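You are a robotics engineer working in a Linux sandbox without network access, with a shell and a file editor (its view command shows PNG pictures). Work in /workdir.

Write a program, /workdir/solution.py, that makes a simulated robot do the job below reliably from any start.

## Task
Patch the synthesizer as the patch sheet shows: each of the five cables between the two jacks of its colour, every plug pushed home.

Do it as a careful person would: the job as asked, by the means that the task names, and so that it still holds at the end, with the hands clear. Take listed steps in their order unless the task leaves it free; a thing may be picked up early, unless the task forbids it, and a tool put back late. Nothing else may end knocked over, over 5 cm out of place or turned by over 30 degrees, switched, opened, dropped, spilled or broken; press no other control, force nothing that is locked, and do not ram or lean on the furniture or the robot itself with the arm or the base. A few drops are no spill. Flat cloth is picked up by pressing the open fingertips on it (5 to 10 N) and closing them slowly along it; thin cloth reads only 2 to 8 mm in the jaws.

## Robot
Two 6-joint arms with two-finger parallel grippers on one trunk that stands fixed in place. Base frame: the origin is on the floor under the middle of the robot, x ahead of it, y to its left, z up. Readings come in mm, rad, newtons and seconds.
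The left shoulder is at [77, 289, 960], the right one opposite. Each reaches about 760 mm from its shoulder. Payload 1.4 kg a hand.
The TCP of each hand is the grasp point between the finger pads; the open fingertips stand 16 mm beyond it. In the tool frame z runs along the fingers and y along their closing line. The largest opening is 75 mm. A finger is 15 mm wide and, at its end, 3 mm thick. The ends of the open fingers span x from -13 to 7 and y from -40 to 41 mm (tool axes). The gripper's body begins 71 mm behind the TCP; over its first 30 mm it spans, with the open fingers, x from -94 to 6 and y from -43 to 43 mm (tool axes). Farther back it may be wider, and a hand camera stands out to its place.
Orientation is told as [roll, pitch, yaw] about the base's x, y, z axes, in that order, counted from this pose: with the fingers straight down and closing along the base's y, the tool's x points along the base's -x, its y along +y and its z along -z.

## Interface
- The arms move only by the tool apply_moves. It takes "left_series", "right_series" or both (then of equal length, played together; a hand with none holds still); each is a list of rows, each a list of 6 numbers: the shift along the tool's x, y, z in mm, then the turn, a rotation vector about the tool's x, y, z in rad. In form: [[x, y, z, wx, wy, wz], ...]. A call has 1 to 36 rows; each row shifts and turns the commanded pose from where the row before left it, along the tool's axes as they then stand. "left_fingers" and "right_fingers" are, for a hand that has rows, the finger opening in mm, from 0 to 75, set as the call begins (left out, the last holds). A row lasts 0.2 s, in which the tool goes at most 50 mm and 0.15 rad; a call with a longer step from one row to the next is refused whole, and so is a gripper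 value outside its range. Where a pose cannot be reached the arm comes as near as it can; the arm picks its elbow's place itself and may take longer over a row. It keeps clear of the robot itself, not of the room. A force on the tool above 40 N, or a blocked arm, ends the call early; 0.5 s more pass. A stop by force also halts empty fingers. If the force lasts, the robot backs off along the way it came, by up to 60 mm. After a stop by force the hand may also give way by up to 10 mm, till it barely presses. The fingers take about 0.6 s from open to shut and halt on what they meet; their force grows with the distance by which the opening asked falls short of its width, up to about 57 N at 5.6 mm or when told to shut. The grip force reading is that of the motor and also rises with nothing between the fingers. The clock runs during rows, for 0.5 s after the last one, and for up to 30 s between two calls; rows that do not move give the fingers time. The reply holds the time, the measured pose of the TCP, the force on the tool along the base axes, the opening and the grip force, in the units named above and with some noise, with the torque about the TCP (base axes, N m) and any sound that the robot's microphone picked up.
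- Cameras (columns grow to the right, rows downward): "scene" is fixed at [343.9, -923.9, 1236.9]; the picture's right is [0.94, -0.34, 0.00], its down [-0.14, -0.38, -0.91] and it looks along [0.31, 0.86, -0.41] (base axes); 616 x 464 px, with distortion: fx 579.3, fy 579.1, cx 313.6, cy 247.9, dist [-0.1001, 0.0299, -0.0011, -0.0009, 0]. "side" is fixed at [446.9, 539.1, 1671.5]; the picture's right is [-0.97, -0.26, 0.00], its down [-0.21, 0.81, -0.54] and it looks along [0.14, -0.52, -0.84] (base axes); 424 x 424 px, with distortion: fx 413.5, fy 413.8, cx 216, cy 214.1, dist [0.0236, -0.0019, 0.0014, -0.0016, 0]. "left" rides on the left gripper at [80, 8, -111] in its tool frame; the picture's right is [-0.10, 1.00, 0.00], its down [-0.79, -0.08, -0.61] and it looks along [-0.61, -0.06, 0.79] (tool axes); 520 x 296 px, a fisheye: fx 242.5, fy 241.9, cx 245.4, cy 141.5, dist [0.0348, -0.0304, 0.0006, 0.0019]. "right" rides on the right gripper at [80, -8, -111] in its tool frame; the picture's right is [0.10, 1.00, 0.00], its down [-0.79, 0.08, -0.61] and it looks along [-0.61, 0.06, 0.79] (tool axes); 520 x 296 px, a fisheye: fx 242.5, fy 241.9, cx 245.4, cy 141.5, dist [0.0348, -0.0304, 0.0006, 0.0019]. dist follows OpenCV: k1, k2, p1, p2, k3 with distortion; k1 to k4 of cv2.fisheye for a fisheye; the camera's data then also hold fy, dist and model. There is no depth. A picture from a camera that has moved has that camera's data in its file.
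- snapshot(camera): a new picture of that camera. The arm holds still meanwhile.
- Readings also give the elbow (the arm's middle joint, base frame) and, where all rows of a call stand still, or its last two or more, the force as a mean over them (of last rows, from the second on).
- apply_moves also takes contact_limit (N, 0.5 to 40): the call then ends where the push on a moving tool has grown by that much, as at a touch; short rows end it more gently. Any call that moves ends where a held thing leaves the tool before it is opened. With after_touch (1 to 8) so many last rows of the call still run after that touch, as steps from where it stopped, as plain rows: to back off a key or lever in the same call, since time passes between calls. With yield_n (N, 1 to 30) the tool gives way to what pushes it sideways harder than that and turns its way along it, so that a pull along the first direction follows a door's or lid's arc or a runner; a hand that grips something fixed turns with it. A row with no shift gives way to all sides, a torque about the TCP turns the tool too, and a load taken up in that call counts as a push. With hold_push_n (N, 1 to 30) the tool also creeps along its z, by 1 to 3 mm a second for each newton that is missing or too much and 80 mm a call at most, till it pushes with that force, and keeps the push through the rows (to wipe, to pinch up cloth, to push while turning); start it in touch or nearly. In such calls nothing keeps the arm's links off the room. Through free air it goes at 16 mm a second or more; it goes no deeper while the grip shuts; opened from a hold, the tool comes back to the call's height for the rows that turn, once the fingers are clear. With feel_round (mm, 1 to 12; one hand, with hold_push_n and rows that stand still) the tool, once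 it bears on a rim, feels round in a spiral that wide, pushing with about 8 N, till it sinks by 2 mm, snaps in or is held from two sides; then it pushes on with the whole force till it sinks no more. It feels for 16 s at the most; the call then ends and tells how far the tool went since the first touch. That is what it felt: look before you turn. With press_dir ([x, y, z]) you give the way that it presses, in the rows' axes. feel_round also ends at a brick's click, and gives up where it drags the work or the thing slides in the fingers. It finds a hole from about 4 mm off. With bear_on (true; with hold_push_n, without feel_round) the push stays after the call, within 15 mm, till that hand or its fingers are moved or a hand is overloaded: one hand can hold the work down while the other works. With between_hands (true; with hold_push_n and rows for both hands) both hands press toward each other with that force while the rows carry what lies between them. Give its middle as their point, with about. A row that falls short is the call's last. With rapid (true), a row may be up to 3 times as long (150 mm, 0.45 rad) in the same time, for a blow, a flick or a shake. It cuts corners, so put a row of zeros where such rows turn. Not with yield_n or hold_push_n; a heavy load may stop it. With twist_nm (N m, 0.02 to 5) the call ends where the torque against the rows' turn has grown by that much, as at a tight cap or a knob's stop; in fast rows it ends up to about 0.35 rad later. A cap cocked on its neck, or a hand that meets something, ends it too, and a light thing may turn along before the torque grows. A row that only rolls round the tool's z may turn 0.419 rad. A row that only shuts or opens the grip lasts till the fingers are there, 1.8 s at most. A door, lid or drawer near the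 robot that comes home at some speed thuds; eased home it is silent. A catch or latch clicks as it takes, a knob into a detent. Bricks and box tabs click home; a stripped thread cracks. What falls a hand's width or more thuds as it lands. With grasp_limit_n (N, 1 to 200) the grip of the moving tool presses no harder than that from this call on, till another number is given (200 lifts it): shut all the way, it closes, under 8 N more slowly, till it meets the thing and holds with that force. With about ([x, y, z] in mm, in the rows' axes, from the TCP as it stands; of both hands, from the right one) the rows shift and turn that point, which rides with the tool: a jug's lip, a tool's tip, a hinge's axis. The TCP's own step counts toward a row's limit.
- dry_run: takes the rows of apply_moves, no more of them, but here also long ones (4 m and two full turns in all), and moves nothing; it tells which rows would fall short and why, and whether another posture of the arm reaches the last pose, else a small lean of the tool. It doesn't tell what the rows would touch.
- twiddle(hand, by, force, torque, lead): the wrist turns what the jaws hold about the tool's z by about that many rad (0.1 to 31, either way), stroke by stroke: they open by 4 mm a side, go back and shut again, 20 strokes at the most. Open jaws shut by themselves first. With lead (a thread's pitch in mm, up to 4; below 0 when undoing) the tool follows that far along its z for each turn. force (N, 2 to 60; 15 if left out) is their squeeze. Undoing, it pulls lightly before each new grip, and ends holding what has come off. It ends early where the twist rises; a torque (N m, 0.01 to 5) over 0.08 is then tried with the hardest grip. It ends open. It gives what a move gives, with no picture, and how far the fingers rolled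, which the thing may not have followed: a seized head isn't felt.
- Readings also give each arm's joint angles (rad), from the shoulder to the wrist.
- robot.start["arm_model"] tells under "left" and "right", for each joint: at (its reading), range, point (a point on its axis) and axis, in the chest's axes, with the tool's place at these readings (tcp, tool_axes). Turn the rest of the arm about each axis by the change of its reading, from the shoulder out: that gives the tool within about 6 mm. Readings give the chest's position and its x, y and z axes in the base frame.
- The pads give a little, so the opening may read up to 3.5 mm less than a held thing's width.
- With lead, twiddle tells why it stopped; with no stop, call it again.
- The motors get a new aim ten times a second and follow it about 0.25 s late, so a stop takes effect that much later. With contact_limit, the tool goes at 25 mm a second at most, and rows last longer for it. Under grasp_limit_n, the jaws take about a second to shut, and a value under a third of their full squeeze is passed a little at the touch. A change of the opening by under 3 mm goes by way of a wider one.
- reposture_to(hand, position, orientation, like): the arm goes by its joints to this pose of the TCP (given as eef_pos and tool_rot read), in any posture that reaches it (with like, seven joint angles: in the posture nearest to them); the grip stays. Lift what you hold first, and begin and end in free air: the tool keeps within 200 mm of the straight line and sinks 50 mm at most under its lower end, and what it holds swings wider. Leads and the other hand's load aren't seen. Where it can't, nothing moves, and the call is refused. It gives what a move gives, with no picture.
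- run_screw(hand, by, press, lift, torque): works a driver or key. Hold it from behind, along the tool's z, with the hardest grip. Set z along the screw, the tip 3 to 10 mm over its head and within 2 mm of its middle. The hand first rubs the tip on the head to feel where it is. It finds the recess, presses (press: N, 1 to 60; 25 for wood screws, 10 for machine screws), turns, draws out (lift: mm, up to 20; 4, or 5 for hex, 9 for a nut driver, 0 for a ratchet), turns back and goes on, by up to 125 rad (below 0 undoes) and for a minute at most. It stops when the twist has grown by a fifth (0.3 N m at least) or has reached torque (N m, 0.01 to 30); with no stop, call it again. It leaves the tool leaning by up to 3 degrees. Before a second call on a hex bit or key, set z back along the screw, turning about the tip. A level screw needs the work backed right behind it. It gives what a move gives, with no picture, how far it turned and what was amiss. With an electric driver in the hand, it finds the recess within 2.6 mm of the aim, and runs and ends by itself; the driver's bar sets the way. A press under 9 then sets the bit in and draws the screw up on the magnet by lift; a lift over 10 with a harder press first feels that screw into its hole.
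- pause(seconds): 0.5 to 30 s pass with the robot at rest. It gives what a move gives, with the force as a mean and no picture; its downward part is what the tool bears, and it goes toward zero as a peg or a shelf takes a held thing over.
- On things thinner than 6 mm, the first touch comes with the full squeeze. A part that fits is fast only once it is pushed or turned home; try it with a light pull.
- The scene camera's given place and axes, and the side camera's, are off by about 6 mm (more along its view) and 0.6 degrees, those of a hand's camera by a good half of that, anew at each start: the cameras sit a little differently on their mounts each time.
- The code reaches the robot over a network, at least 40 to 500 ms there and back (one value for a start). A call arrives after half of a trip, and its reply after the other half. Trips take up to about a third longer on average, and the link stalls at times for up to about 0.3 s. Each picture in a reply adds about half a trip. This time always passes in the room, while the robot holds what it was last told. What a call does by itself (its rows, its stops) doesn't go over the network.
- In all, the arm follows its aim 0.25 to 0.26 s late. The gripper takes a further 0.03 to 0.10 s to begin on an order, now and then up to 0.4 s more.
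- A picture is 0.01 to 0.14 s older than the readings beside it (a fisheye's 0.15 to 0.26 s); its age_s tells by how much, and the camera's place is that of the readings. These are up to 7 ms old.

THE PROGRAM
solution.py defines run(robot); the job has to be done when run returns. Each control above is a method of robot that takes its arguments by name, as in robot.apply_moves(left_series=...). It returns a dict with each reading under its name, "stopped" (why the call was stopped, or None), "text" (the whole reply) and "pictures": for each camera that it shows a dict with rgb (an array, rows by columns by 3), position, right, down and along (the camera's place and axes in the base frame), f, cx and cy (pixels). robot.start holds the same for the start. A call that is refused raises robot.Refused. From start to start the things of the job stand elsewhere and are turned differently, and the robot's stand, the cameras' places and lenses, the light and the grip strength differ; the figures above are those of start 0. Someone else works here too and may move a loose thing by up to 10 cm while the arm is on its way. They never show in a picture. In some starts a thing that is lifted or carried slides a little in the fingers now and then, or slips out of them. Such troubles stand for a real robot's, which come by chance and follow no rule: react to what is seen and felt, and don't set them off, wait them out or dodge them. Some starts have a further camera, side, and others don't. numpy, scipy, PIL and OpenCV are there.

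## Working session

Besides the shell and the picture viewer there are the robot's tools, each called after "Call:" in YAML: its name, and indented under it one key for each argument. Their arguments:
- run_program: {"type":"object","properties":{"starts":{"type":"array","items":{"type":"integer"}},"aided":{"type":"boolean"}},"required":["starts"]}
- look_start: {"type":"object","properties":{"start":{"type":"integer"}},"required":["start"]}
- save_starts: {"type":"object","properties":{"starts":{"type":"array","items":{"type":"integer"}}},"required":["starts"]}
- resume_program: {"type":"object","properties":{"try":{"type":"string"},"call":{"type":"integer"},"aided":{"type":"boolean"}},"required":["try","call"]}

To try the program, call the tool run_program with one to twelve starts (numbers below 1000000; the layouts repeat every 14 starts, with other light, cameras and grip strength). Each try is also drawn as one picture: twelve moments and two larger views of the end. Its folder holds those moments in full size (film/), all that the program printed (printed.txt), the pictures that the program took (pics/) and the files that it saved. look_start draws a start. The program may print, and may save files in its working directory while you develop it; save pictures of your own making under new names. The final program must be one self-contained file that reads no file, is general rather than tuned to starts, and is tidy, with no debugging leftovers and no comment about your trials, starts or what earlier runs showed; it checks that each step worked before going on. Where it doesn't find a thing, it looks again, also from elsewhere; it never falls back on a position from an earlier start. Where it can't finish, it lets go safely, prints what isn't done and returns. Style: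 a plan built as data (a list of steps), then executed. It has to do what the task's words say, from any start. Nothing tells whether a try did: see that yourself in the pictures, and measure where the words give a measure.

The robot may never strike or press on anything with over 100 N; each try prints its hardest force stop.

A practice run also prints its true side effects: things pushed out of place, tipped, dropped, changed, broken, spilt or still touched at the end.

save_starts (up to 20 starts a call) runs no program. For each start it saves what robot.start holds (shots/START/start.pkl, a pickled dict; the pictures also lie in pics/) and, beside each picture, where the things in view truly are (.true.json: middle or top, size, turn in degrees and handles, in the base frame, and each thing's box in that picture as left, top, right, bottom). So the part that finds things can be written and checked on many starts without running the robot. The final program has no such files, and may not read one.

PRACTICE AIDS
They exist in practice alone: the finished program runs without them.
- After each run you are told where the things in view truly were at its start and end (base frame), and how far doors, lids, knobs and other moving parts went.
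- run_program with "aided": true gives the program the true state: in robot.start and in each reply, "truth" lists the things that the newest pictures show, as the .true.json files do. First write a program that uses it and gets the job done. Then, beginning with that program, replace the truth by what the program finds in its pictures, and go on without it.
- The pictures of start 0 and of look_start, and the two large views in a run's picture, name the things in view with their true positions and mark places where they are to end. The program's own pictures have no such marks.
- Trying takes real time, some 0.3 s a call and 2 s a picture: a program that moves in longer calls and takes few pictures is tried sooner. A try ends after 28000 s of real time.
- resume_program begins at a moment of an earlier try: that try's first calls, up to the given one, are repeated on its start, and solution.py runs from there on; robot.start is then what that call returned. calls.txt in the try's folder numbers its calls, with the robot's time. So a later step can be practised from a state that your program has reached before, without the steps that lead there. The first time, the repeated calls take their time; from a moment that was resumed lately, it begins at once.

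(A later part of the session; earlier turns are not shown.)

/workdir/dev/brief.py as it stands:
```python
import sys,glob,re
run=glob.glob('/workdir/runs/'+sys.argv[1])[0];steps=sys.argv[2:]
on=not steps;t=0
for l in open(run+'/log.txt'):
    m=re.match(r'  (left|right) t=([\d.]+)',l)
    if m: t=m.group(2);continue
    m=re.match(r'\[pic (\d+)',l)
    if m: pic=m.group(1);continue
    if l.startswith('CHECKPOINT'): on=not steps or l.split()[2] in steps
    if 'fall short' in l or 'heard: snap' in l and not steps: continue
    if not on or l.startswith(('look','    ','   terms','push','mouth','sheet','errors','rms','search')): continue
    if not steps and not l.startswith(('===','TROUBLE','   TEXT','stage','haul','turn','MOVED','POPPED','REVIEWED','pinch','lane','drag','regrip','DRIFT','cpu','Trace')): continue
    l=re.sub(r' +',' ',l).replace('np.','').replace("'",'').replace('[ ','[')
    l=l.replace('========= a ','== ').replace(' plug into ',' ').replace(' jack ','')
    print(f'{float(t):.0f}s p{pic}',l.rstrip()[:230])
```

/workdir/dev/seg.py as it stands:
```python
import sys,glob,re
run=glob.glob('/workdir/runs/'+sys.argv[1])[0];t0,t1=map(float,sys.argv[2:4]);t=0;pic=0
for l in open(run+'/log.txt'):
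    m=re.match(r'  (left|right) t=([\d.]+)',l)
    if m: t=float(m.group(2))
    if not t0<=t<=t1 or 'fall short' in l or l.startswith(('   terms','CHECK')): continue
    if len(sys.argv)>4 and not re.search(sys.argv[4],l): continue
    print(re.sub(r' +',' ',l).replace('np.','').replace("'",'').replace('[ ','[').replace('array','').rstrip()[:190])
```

```bash
cd /workdir/dev; python brief.py 027_start2005 | cut -c1-170; python seg.py 027_start2005 90 330 'LYING|grasp |refit|set down|pinch|drag|trace|TROUBLE|MOVED|DRIFT|grasp_limit' | cut -c1-200
```

```text
93s p18 ========= the purple cable out from behind the synthesizer
93s p18 haul left at [26.1 446.2 -54.5] heading 15 rise 0 roll 0 lean 100 room 44 other [7.9 513.8] cost 20.1
118s p21 haul right at [-0.5 -510.3 -54.5] heading -30 rise 0 roll 0 lean 120 room 42 other [34.5 -449.7] cost 9.2
118s p21 haul right at [-23. -515. -54.5] heading -0 rise 0 roll 0 lean 140 room 13 other [-23. -445.] cost 9.4
156s p24 TROUBLE the plugs body is not in the jaws (they read 0.0 mm)
156s p24  TEXT [stopped in row 1 (right hand): the force on the tool passed its limit at 40 N (the readings are from after the stop); the commanded pose is now the measur
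163s p24 ========= the purple cable out from behind the synthesizer
163s p24 haul left at [26.1 446.2 -54.5] heading 15 rise 0 roll 0 lean 100 room 44 other [7.9 513.8] cost 20.1
183s p27 haul right at [-23. -515. -54.5] heading -0 rise 0 roll 0 lean 140 room 13 other [-23. -445.] cost 9.4
183s p27 haul right at [-23. -515. -54.5] heading -0 rise 0 roll 0 lean 140 room 13 other [-23. -445.] cost 9.4
221s p30 TROUBLE the plugs body is not in the jaws (they read 0.0 mm)
227s p30 ========= the purple cable out from behind the synthesizer
227s p30 haul left at [26.1 446.2 -54.5] heading 15 rise 0 roll 0 lean 100 room 44 other [7.9 513.8] cost 20.1
242s p32 haul right at [-0.5 -510.3 -54.5] heading -30 rise 0 roll 0 lean 120 room 42 other [34.5 -449.7] cost 9.2
286s p35 TROUBLE the plugs body is not in the jaws (they read 0.0 mm)
292s p35 ========= the purple cable out from behind the synthesizer
292s p35 haul left at [26.1 446.2 -54.5] heading 15 rise 0 roll 0 lean 100 room 44 other [7.9 513.8] cost 20.1
299s p36 DRIFT (float64(8.575405648669319), float64(6.257798636534403)) 26
309s p37 haul right at [-0.5 -510.3 -54.5] heading -30 rise 0 roll 0 lean 130 room 36 other [34.5 -449.7] cost 9.2
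346s p40 TROUBLE the plugs body is not in the jaws (they read 0.0 mm)
352s p40 ========= the purple cable out from behind the synthesizer
352s p40 haul left at [26.1 446.2 -54.5] heading 15 rise 0 roll 0 lean 100 room 44 other [7.9 513.8] cost 20.1
368s p43 haul right at [-0.5 -510.3 -54.5] heading -30 rise 0 roll 0 lean 130 room 36 other [34.5 -449.7] cost 9.2
408s p46 TROUBLE the plugs body is not in the jaws (they read 0.0 mm)
414s p46 ========= the purple cable out from behind the synthesizer
414s p46 haul left at [26.1 446.2 -54.5] heading 15 rise 0 roll 0 lean 100 room 44 other [7.9 513.8] cost 20.1
422s p47 DRIFT (float64(15.9980847564068), float64(11.973491426030819)) 19
467s p52 haul right at [-23. -515. -54.5] heading -0 rise 0 roll 0 lean 140 room 13 other [-23. -445.] cost 9.4
502s p55 TROUBLE the plugs body is not in the jaws (they read 0.0 mm)
507s p55 ========= the purple cable out from behind the synthesizer
507s p55 haul left at [26.1 446.2 -54.5] heading 15 rise 0 roll 0 lean 100 room 44 other [7.9 513.8] cost 20.1
527s p58 DRIFT (float64(13.635625353716351), float64(8.38173141246773)) 39
574s p63 TROUBLE no hand gets at the purple cable
580s p63 ========= the purple cable out from behind the synthesizer
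580s p63 haul left at [26.1 446.2 -54.5] heading 15 rise 0 roll 0 lean 100 room 44 other [7.9 513.8] cost 20.1
608s p66 DRIFT (float64(24.894961628613352), float64(17.076717025957464)) 37
650s p71 TROUBLE no hand gets at the purple cable
658s p71 == green OUT5
831s p83 regrip [0.7 -0.2 0.7]
845s p83 == blue IN5
853s p85 DRIFT (float64(124.6736154016212), float64(10.038224069123288)) 6
1002s p92 regrip [0.8 0.7 1.3]
1015s p92 == blue OUT4
1122s p99 regrip [-0.4 0.7 -0.7]
1138s p99 regrip [-0. -0. 1.]
1154s p99 regrip [-0.1 0.3 0.8]
1169s p99 == green IN4
1282s p107 regrip [0.2 0.6 0.2]
1282s p107 TROUBLE the plug has slipped
1290s p107 == green IN4
1326s p110 TROUBLE the plug has slipped
1335s p110 == green IN4
1371s p113 TROUBLE the plug has slipped
1380s p113 == green IN4
1416s p116 TROUBLE the plug has slipped
1425s p116 == green IN4
1460s p119 TROUBLE the plug has slipped
1469s p119 == purple IN6
1474s p120 DRIFT (float64(7.660264906748318), float64(3.9912836921886012)) 22
1489s p122 haul right at [-63. -371. -45.5] heading -0 rise 0 roll 0 lean 120 room 42 other [-63. -301.] cost 8.6
1537s p125 TROUBLE the plugs body is not in the jaws (they read 0.0 mm)
1543s p125 == purple IN6
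1592s p131 DRIFT (float64(6.906583897111797), float64(5.816470964580731)) 18
1592s p131 haul right at [-63. -371. -45.5] heading -0 rise 0 roll 0 lean 120 room 42 other [-63. -301.] cost 8.6
1646s p134 TROUBLE the plugs body is not in the jaws (they read 0.0 mm)
1652s p134 == green IN4
1664s p136 DRIFT (float64(5.204477488589963), float64(0.7232358389925263)) 26
1675s p137 TROUBLE the plug does not stand in its
1682s p137 == green IN4
1799s p147 regrip [0.4 1.8 0.5]
1810s p147 == purple IN6
1838s p150 haul right at [-36.8 -302.9 -41. ] heading -105 rise -20 roll 0 lean 130 room 36 other [30.8 -321.1] cost 5.1
1894s p153 TROUBLE the plugs body is not in the jaws (they read 0.0 mm)
1899s p153 == purple IN6
1904s p154 DRIFT (float64(12.14880690946615), float64(1.2530404955290184)) 25
1915s p155 DRIFT (float64(11.508516998782884), float64(1.102830769829552)) 23
1942s p157 DRIFT (float64(11.227688548303853), float64(0.5335854158329312)) 32
1942s p157 MOVED [-7.7 -5.8 0.5 -0. 0. -0.1]
1948s p158 TROUBLE no hand gets at a purple plug
1954s p158 == yellow OUT1
2043s p166 regrip [1.3 -0.8 -0.5]
2055s p166 == yellow IN1
2161s p173 == purple IN6
2192s p176 haul right at [3.2 -302.9 -41. ] heading -105 rise -20 roll 0 lean 130 room 36 other [70.8 -321.1] cost 5.2
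2247s p179 TROUBLE the plugs body is not in the jaws (they read 0.0 mm)
2253s p179 cpu 453.140041138
LYING red [[-53.3 312.3 -45.5] head -1 rise 0 ev 1.8] TRUE []
LYING yellow [[-49.3 261.6 -45.5] head 1 rise 0 ev 1.7, [-49.5 218.1 -45.5] head 1 rise 0 ev 1.7] TRUE []
LYING green [[-49.8 -217.2 -45.5] head -0 rise -0 ev 1.8, [-49.8 -260.9 -45.5] head -1 rise -0 ev 1.8] TRUE []
LYING blue [[-50.1 -311.5 -45.4] head 0 rise -0 ev 1.8, [-49.7 -354.7 -45.5] head 1 rise 0 ev 0.9] TRUE []
LYING purple [[162.8 -76. -45.5] head 92 rise -0 ev 2.0, [206.5 -75.3 -45.5] head 92 rise -0 ev 1.7] TRUE []
LYING purple [[162.6 -75.7 -45.5] head 92 rise -0 ev 1.5, [206.1 -75.6 -45.5] head 92 rise -0 ev 1.2] TRUE []
grasp right lean 120 roll -30 skew 0 bite 1.8 direct False cost 16.7 room 6.0 open 28.0 deeper 0.0 clutter 3/648
grasp right lean 140 roll -30 skew -24 bite 1.8 direct False cost 19.5 room 14.6 open 24.0 deeper 0.0 clutter 3/420
trace 55 (float64(182.11096386218003), ([180.8, 105.4, -49.5]))
refit by [4. 0.9 -0.4] turn 1 evidence 0.63 [1. 0.9 0. 0.9]
set down off by [-10.7 -3.8 -17.2 -1.1 3.3 -0.4]
 right t=152.2 rows=7 at=[688.6 -118.1 764.1] err=[11.4 1.8 10.2] F=[3.1 0.3 4.6] w=0.0 {grasp_limit_n: 10, right_fingers: 0.0} g=37.9
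 right t=154.2 rows=5 at=[690.3 -118.5 765.5] err=[13.2 1.4 11.4] F=[-0.8 -0.4 1.9] w=27.7 {grasp_limit_n: 200, right_fingers: 28.0} g=0.1
TROUBLE the plugs body is not in the jaws (they read 0.0 mm)
LYING purple [[166.3 -72.5 -45.5] head 92 rise -0 ev 1.4, [209.4 -71.7 -45.5] head 92 rise -0 ev 1.2] TRUE []
grasp right lean 140 roll -10 skew -36 bite 4.5 direct False cost 21.5 room 1.9 open 34.0 deeper 0.0 clutter 5/609
grasp right lean 140 roll -35 skew -24 bite 1.0 direct False cost 21.4 room 11.6 open 24.0 deeper 0.0 clutter 10/400
trace 55 (float64(181.3889714207178), ([183.2, 108. , -49.5]))
refit by [1.8 -1.6 -3.2] turn 4 evidence 0.48 [1. 0.9 0. 0.9]
set down off by [-7.9 -1.2 -16.9 -0.7 3.3 -0.4]
 right t=217.6 rows=7 at=[724.3 -119.7 753.5] err=[6.5 2.2 7.4] F=[2.5 0.5 2.3] w=0.0 {grasp_limit_n: 10, right_fingers: 0.0} g=0.3
 right t=219.5 rows=5 at=[726.8 -119.2 760.1] err=[9.3 2.7 13.7] F=[-3.8 -0.3 3.1] w=23.9 {grasp_limit_n: 200, right_fingers: 24.0} g=0.0
TROUBLE the plugs body is not in the jaws (they read 0.0 mm)
LYING purple [[144.3 -79.6 -45.5] head 81 rise 0 ev 1.6, [187.1 -73.5 -45.5] head 117 rise -0 ev 1.5] TRUE []
grasp right lean 120 roll -35 skew -36 bite 1.0 direct False cost 20.4 room 8.9 open 26.0 deeper 0.0 clutter 0/484
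trace 64 (float64(176.86834207093904), ([135.8, 97. , -49.5]))
refit by [-1.8 -7.6 -1.5] turn 5 evidence 0.79 [1. 1. 0. 0.9]
set down off by [2. 0.2 1. -0. -0.4 -0.1]
 right t=281.9 rows=7 at=[701.4 -124.5 761.5] err=[9.8 2.4 11.1] F=[-3.2 -1.5 3.7] w=0.0 {grasp_limit_n: 10, right_fingers: 0.0} g=10.5
 right t=284.2 rows=5 at=[701.7 -124.8 762. ] err=[10. 2.1 11.7] F=[0.1 0.1 3.1] w=25.8 {grasp_limit_n: 200, right_fingers: 26.0} g=0.1
TROUBLE the plugs body is not in the jaws (they read 0.0 mm)
DRIFT (float64(8.575405648669319), float64(6.257798636534403)) 26
LYING purple [[190.7 -73.5 -45.5] head 120 rise -0 ev 1.5, [133.2 -84. -45.5] head 75 rise 0 ev 1.5] TRUE []
grasp right lean 130 roll -35 skew -36 bite 1.0 direct False cost 32.8 room 14.4 open 34.0 deeper 0.0 clutter 0/236
trace 56 (float64(175.05143660170447), ([131.5, 91.2, -49.5]))
```

View /workdir/runs/027_start2005/film.png

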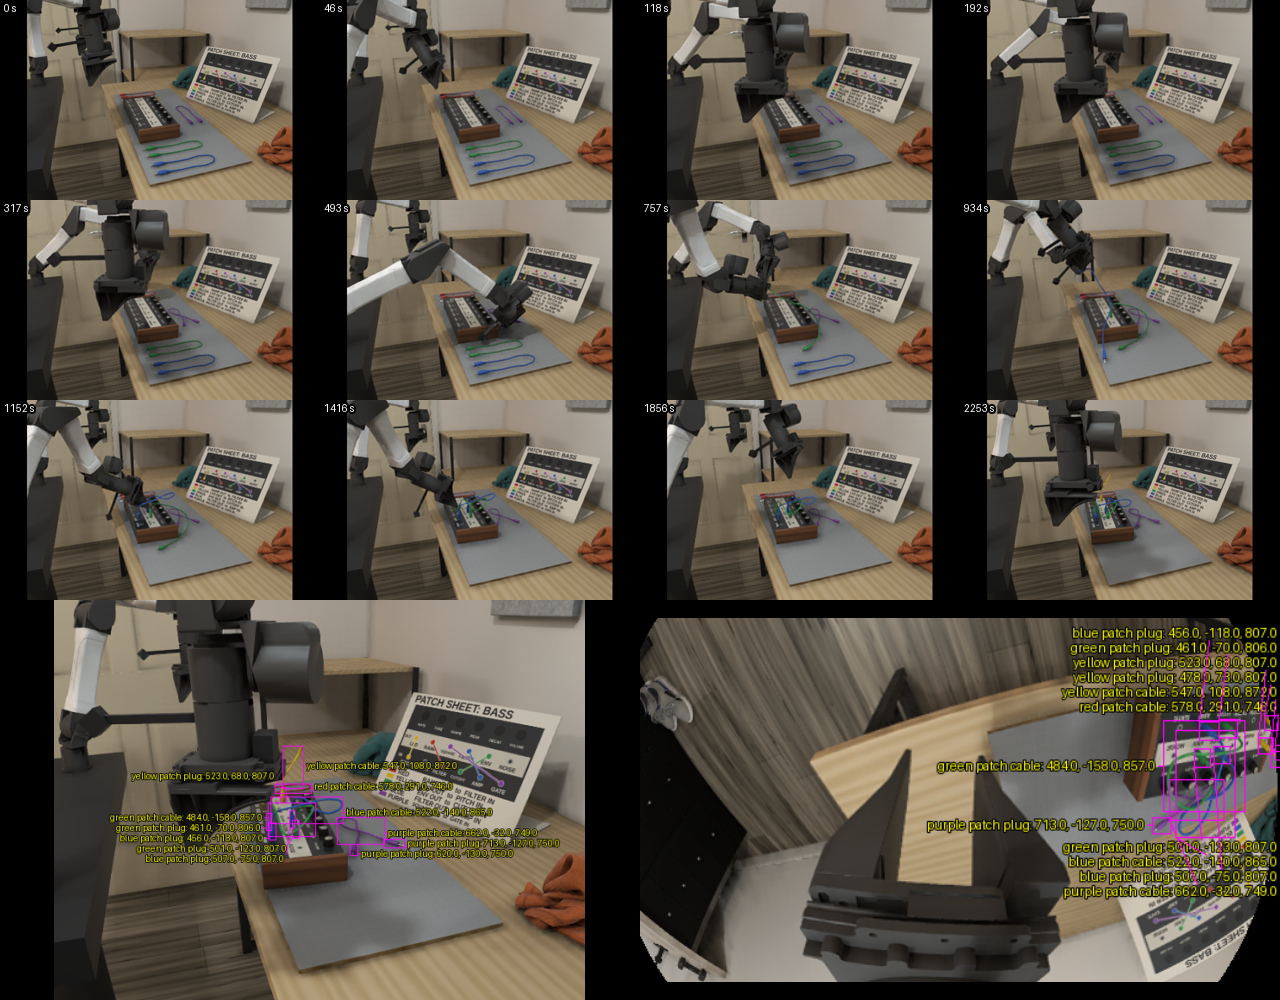

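```bash
cd /workdir/dev; python seg.py 027_start2005 0 160 | grep -v " at \[.*evidence\|cheapest" | cut -c1-200
```

```text
[pic 1 scene]
[pic 2 side]
search scene 12
 right t=7.6 rows=12 at=[319.1 -456.9 995.2] err=[-0.9 3.1 -0.8] F=[-1.8 1. -0.5] w=75.0 {} g=0.1
 left t=12.1 rows=18 at=[450.6 -39.4 892.3] err=[-1.3 -0.7 1.3] F=[-1.7 2.9 0.6] w=0.0 {left_fingers: 0.0} g=42.4
[pic 3 left]
look left (8, ([-15.3, 10.6, -18.7, 2.5, 2.7, -0.7]))
 left t=15.4 rows=9 at=[505.1 141.7 925.3] err=[1.1 0.9 -0.8] F=[-1.1 0. -0.3] w=0.0 {left_fingers: 0.0} g=41.8
[pic 4 left]
look left (12, ([-3.2, 3.9, -1.1, 1.2, -0.8, 0.2]))
 left t=19.0 rows=10 at=[502.5 79.6 891.7] err=[-0.7 -1.1 0.7] F=[0.1 -0.2 -0.1] w=0.0 {left_fingers: 0.0} g=41.7
[pic 5 left]
look left (45, ([-3.1, -0. , 2.1, -0. , -0.1, 0. ]))
 left t=22.1 rows=6 at=[453.4 139.8 925.8] err=[-0.6 -1.5 -0.2] F=[1.3 -0.6 0.3] w=0.0 {left_fingers: 0.0} g=42.3
[pic 6 left]
look left (46, ([-1.3, 2.4, -2.1, 0.3, -0. , 0.3]))
 left t=25.8 rows=9 at=[401.2 21.7 927.1] err=[-1.4 -0.2 1. ] F=[-1.6 2.8 0.9] w=0.0 {left_fingers: 0.0} g=41.6
[pic 7 left]
look left (40, ([-3.1, 1.5, -2.3, 0.1, 0.3, 0.2]))
 left t=30.9 rows=15 at=[321. 459.5 996.2] err=[0.9 -0.4 0.1] F=[-1.1 -0.4 -1.6] w=0.0 {} g=42.2
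 right t=34.5 rows=14 at=[498.7 -99.3 892.7] err=[-2.5 -0. 1.7] F=[-2.6 -1.2 -0.5] w=0.0 {right_fingers: 0.0} g=43.8
[pic 8 right]
look right (41, ([-14. , -15.2, -21. , -0.4, 5.2, -2.6]))
 right t=37.5 rows=6 at=[402. -157.9 925.1] err=[1.5 0.2 -0.9] F=[2. 0.8 -0.1] w=0.0 {right_fingers: 0.0} g=43.4
[pic 9 right]
look right (46, ([-7.8, -8.3, -17.6, -0.2, 2.7, 0.4]))
 right t=41.1 rows=9 at=[550.5 -222.2 892.8] err=[0.8 -2.3 1.7] F=[-3. -0.2 -0.3] w=0.0 {right_fingers: 0.0} g=43.7
[pic 10 right]
look right (46, ([-3.6, 0.4, -0.2, 0.2, 1.5, -0.1]))
 right t=46.0 rows=15 at=[401.8 -38.2 925. ] err=[-0.2 -0.1 -1.1] F=[-1.1 -2.2 -0.8] w=0.0 {right_fingers: 0.0} g=44.3
[pic 11 right]
look right (45, ([0.3, -8.3, -0.5, 0.1, -0. , 0.2]))
 right t=49.6 rows=9 at=[403.3 20.7 925.4] err=[0.7 -1.1 -0.5] F=[1.5 1.5 0.2] w=0.0 {right_fingers: 0.0} g=44.4
[pic 12 right]
look right (45, ([-0.8, 3. , 1.9, 0.4, -0.5, 0.2]))
rms 0.5681289009508711
errors left [0. 0.1 -0.1 -3.5 0.4 -1. ] [-3.5 -1.1 3.5] [0. -0.1 0. 0.1 0. 0. ] [-0.1 -0.6 -1.2] [-15. -1. 1.1]
errors right [-0.1 -0.1 -0.1 -5.2 -0.6 -3.3] [2.7 0.2 -1.7] [0.3 -0.2 -0. 0.2 -0.1 0.1] [0.3 0.7 1.4] [-21.8 5. 4.3]
panel [521.5 -43.6 794.6] -0.2729396638338395 TRUE None
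 right t=55.5 rows=16 at=[318.6 -457.6 984.2] err=[-1.5 2.4 -0.5] F=[-2.5 1.3 -1.1] w=0.0 {} g=43.8
 left t=59.3 rows=15 at=[552.9 268.7 853.3] err=[0.2 2.1 -1.3] F=[-3.3 0.2 0. ] w=0.0 {} g=41.3
[pic 13 left]
look left (28, ([0.7, 2.2, 1.3, 0.1, 0.3, -0.1]))
 left t=62.3 rows=7 at=[462. 178. 853.9] err=[-0.8 1.4 -0.7] F=[-1.3 0.6 -1.7] w=0.0 {} g=42.0
[pic 14 left]
look left (45, ([-0.9, 0.6, 0.3, 0.1, 0.2, 0.1]))
 left t=66.5 rows=12 at=[318.5 459.8 983.7] err=[-1.5 -0.2 -0.9] F=[-1.7 -0.8 -0.2] w=0.0 {} g=42.3
 right t=70.3 rows=15 at=[544.3 -95.2 937.5] err=[-2.1 -0.8 2.9] F=[0.1 -0.2 0.6] w=0.0 {} g=44.0
[pic 15 right]
look right (26, ([1.4, 0.7, 1.7, -0.1, -0. , 0.1]))
 right t=75.2 rows=15 at=[320.7 -460.6 983.6] err=[0.7 -0.5 -1. ] F=[-1.6 0.5 -0.6] w=0.0 {} g=43.9
 left t=79.9 rows=19 at=[485.3 -4.2 937.7] err=[-1.1 0.3 3. ] F=[0.1 -0.6 1.1] w=0.0 {} g=42.0
[pic 16 left]
look left (26, ([1. , -1.8, 1.3, 0. , 0.2, -0.2]))
 left t=85.8 rows=19 at=[318.8 459.1 984.7] err=[-1.2 -1. 0.1] F=[-2.8 -0.9 -1.1] w=0.0 {} g=42.1
 right t=88.8 rows=10 at=[490.8 -294. 854.2] err=[0.7 -0.5 -0.3] F=[-2.5 0.5 -0.9] w=0.0 {} g=43.7
[pic 17 right]
look right (34, ([0.4, -2. , -1.2, -0.1, 0.2, -0.4]))
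 right t=92.8 rows=10 at=[521.2 -383.3 855.3] err=[1.1 0.1 0.5] F=[0. 0. 0.5] w=0.0 {} g=44.0
[pic 18 right]
look right (43, ([-0.7, -3.5, 1. , 0.1, 0.2, -0. ]))
LYING red [[-53.3 312.3 -45.5] head -1 rise 0 ev 1.8] TRUE []
LYING yellow [[-49.3 261.6 -45.5] head 1 rise 0 ev 1.7, [-49.5 218.1 -45.5] head 1 rise 0 ev 1.7] TRUE []
LYING green [[-49.8 -217.2 -45.5] head -0 rise -0 ev 1.8, [-49.8 -260.9 -45.5] head -1 rise -0 ev 1.8] TRUE []
LYING blue [[-50.1 -311.5 -45.4] head 0 rise -0 ev 1.8, [-49.7 -354.7 -45.5] head 1 rise 0 ev 0.9] TRUE []
LYING purple [[162.8 -76. -45.5] head 92 rise -0 ev 2.0, [206.5 -75.3 -45.5] head 92 rise -0 ev 1.7] TRUE []
sheet scene (float32(0.965716), {red: [(OUT, 1), (IN, 2)], yellow: [(OUT, 0), (IN, 0)], green: [(OUT, 4), (IN, 3)], blue: [(OUT, 3), (IN, 4)], purple: [(OUT, 2), (IN, 5)]})
========= the purple cable out from behind the synthesizer
haul left at [26.1 446.2 -54.5] heading 15 rise 0 roll 0 lean 100 room 44 other [7.9 513.8] cost 20.1
 right t=106.3 rows=10 at=[557.2 -119.9 933.3] err=[1.5 0.3 -1.5] F=[-0.1 0.5 -0.5] w=0.0 {} g=43.5
[pic 19 right]
look right (26, ([0.5, -0.5, 1.6, -0.1, 0.1, 0. ]))
 right t=111.2 rows=14 at=[321.2 -459.4 983. ] err=[1.1 0.6 -1.6] F=[-1.5 0.9 -1.1] w=0.0 {} g=44.4
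 left t=115.3 rows=16 at=[493.1 30.9 985. ] err=[-2.6 1. 0.4] F=[0.9 -0.4 -0.3] w=0.0 {} g=41.8
[pic 20 left]
look left (26, ([-0.5, -0.8, 0.8, -0. , 0.2, -0.2]))
 left t=118.4 rows=4 at=[515. -1.1 936. ] err=[-1.7 -1. 1.4] F=[-1.2 1.2 0. ] w=0.0 {} g=42.0
[pic 21 left]
look left (26, ([-0.1, -2. , 0.8, 0. , 0.3, -0.2]))
LYING purple [[162.6 -75.7 -45.5] head 92 rise -0 ev 1.5, [206.1 -75.6 -45.5] head 92 rise -0 ev 1.2] TRUE []
grasp right lean 120 roll -30 skew 0 bite 1.8 direct False cost 16.7 room 6.0 open 28.0 deeper 0.0 clutter 3/648
haul right at [-0.5 -510.3 -54.5] heading -30 rise 0 roll 0 lean 120 room 42 other [34.5 -449.7] cost 9.2
grasp right lean 140 roll -30 skew -24 bite 1.8 direct False cost 19.5 room 14.6 open 24.0 deeper 0.0 clutter 3/420
haul right at [-23. -515. -54.5] heading -0 rise 0 roll 0 lean 140 room 13 other [-23. -445.] cost 9.4
 left t=129.0 rows=9 at=[649.8 150.1 854.4] err=[-0.8 -0.4 -0.1] F=[0.9 0.5 1.1] w=0.0 {} g=42.3
[pic 22 left]
look left (39, ([1.2, 2.8, -0.3, -0. , 0. , -0.3]))
 left t=132.6 rows=7 at=[561.7 181.2 984.5] err=[1.1 0.6 -0. ] F=[0.4 -0.1 -0.3] w=0.0 {} g=42.4
[pic 23 left]
look left (38, ([0.4, 0.3, 1.6, 0.2, -0. , -0.2]))
trace 55 (float64(182.11096386218003), ([180.8, 105.4, -49.5]))
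 left t=139.1 rows=13 at=[319.6 458.1 985.1] err=[-0.4 -1.9 0.4] F=[0.1 0.4 0.1] w=0.0 {} g=42.1
 right t=145.0 rows=25 at=[662.2 -140.1 794.7] err=[0.2 -0.7 1.1] F=[-3.9 -0.8 0.5] w=28.0 {right_fingers: 28.0} g=0.0
[pic 24 right]
refit by [4. 0.9 -0.4] turn 1 evidence 0.63 [1. 0.9 0. 0.9]
 right t=147.1 rows=6 at=[678.1 -124.1 766.4] err=[-2. -1.5 -1.8] F=[4.9 0.6 -1.8] w=28.0 {} g=0.0
 right t=148.9 rows=6 at=[672.5 -122. 745.4] err=[-5.7 -2.3 -7. ] F=[2.3 1.8 -2.4] w=28.0 {} g=0.1
set down off by [-10.7 -3.8 -17.2 -1.1 3.3 -0.4]
 right t=152.2 rows=7 at=[688.6 -118.1 764.1] err=[11.4 1.8 10.2] F=[3.1 0.3 4.6] w=0.0 {grasp_limit_n: 10, right_fingers: 0.0} g=37.9
 right t=154.2 rows=5 at=[690.3 -118.5 765.5] err=[13.2 1.4 11.4] F=[-0.8 -0.4 1.9] w=27.7 {grasp_limit_n: 200, right_fingers: 28.0} g=0.1
 right t=155.9 rows=5 at=[705.3 -132. 844.5] err=[41.3 8.7 49. ] F=[0.1 -1.9 24.2] w=26.9 {} g=0.2
TROUBLE the plugs body is not in the jaws (they read 0.0 mm)
 TEXT [stopped in row 1 (right hand): the force on the tool passed its limit at 40 N (the readings are from after the stop); the commanded pose is now the measured one]
 right t=156.8 rows=25 at=[716.3 -131.9 874.1] err=[397. 312.6 -129.9] F=[-3.5 -0.7 1.7] w=27.1 {} g=0.1 stopped in row 1 (right hand): the force on the tool passed its limit at 40 N (the re
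```

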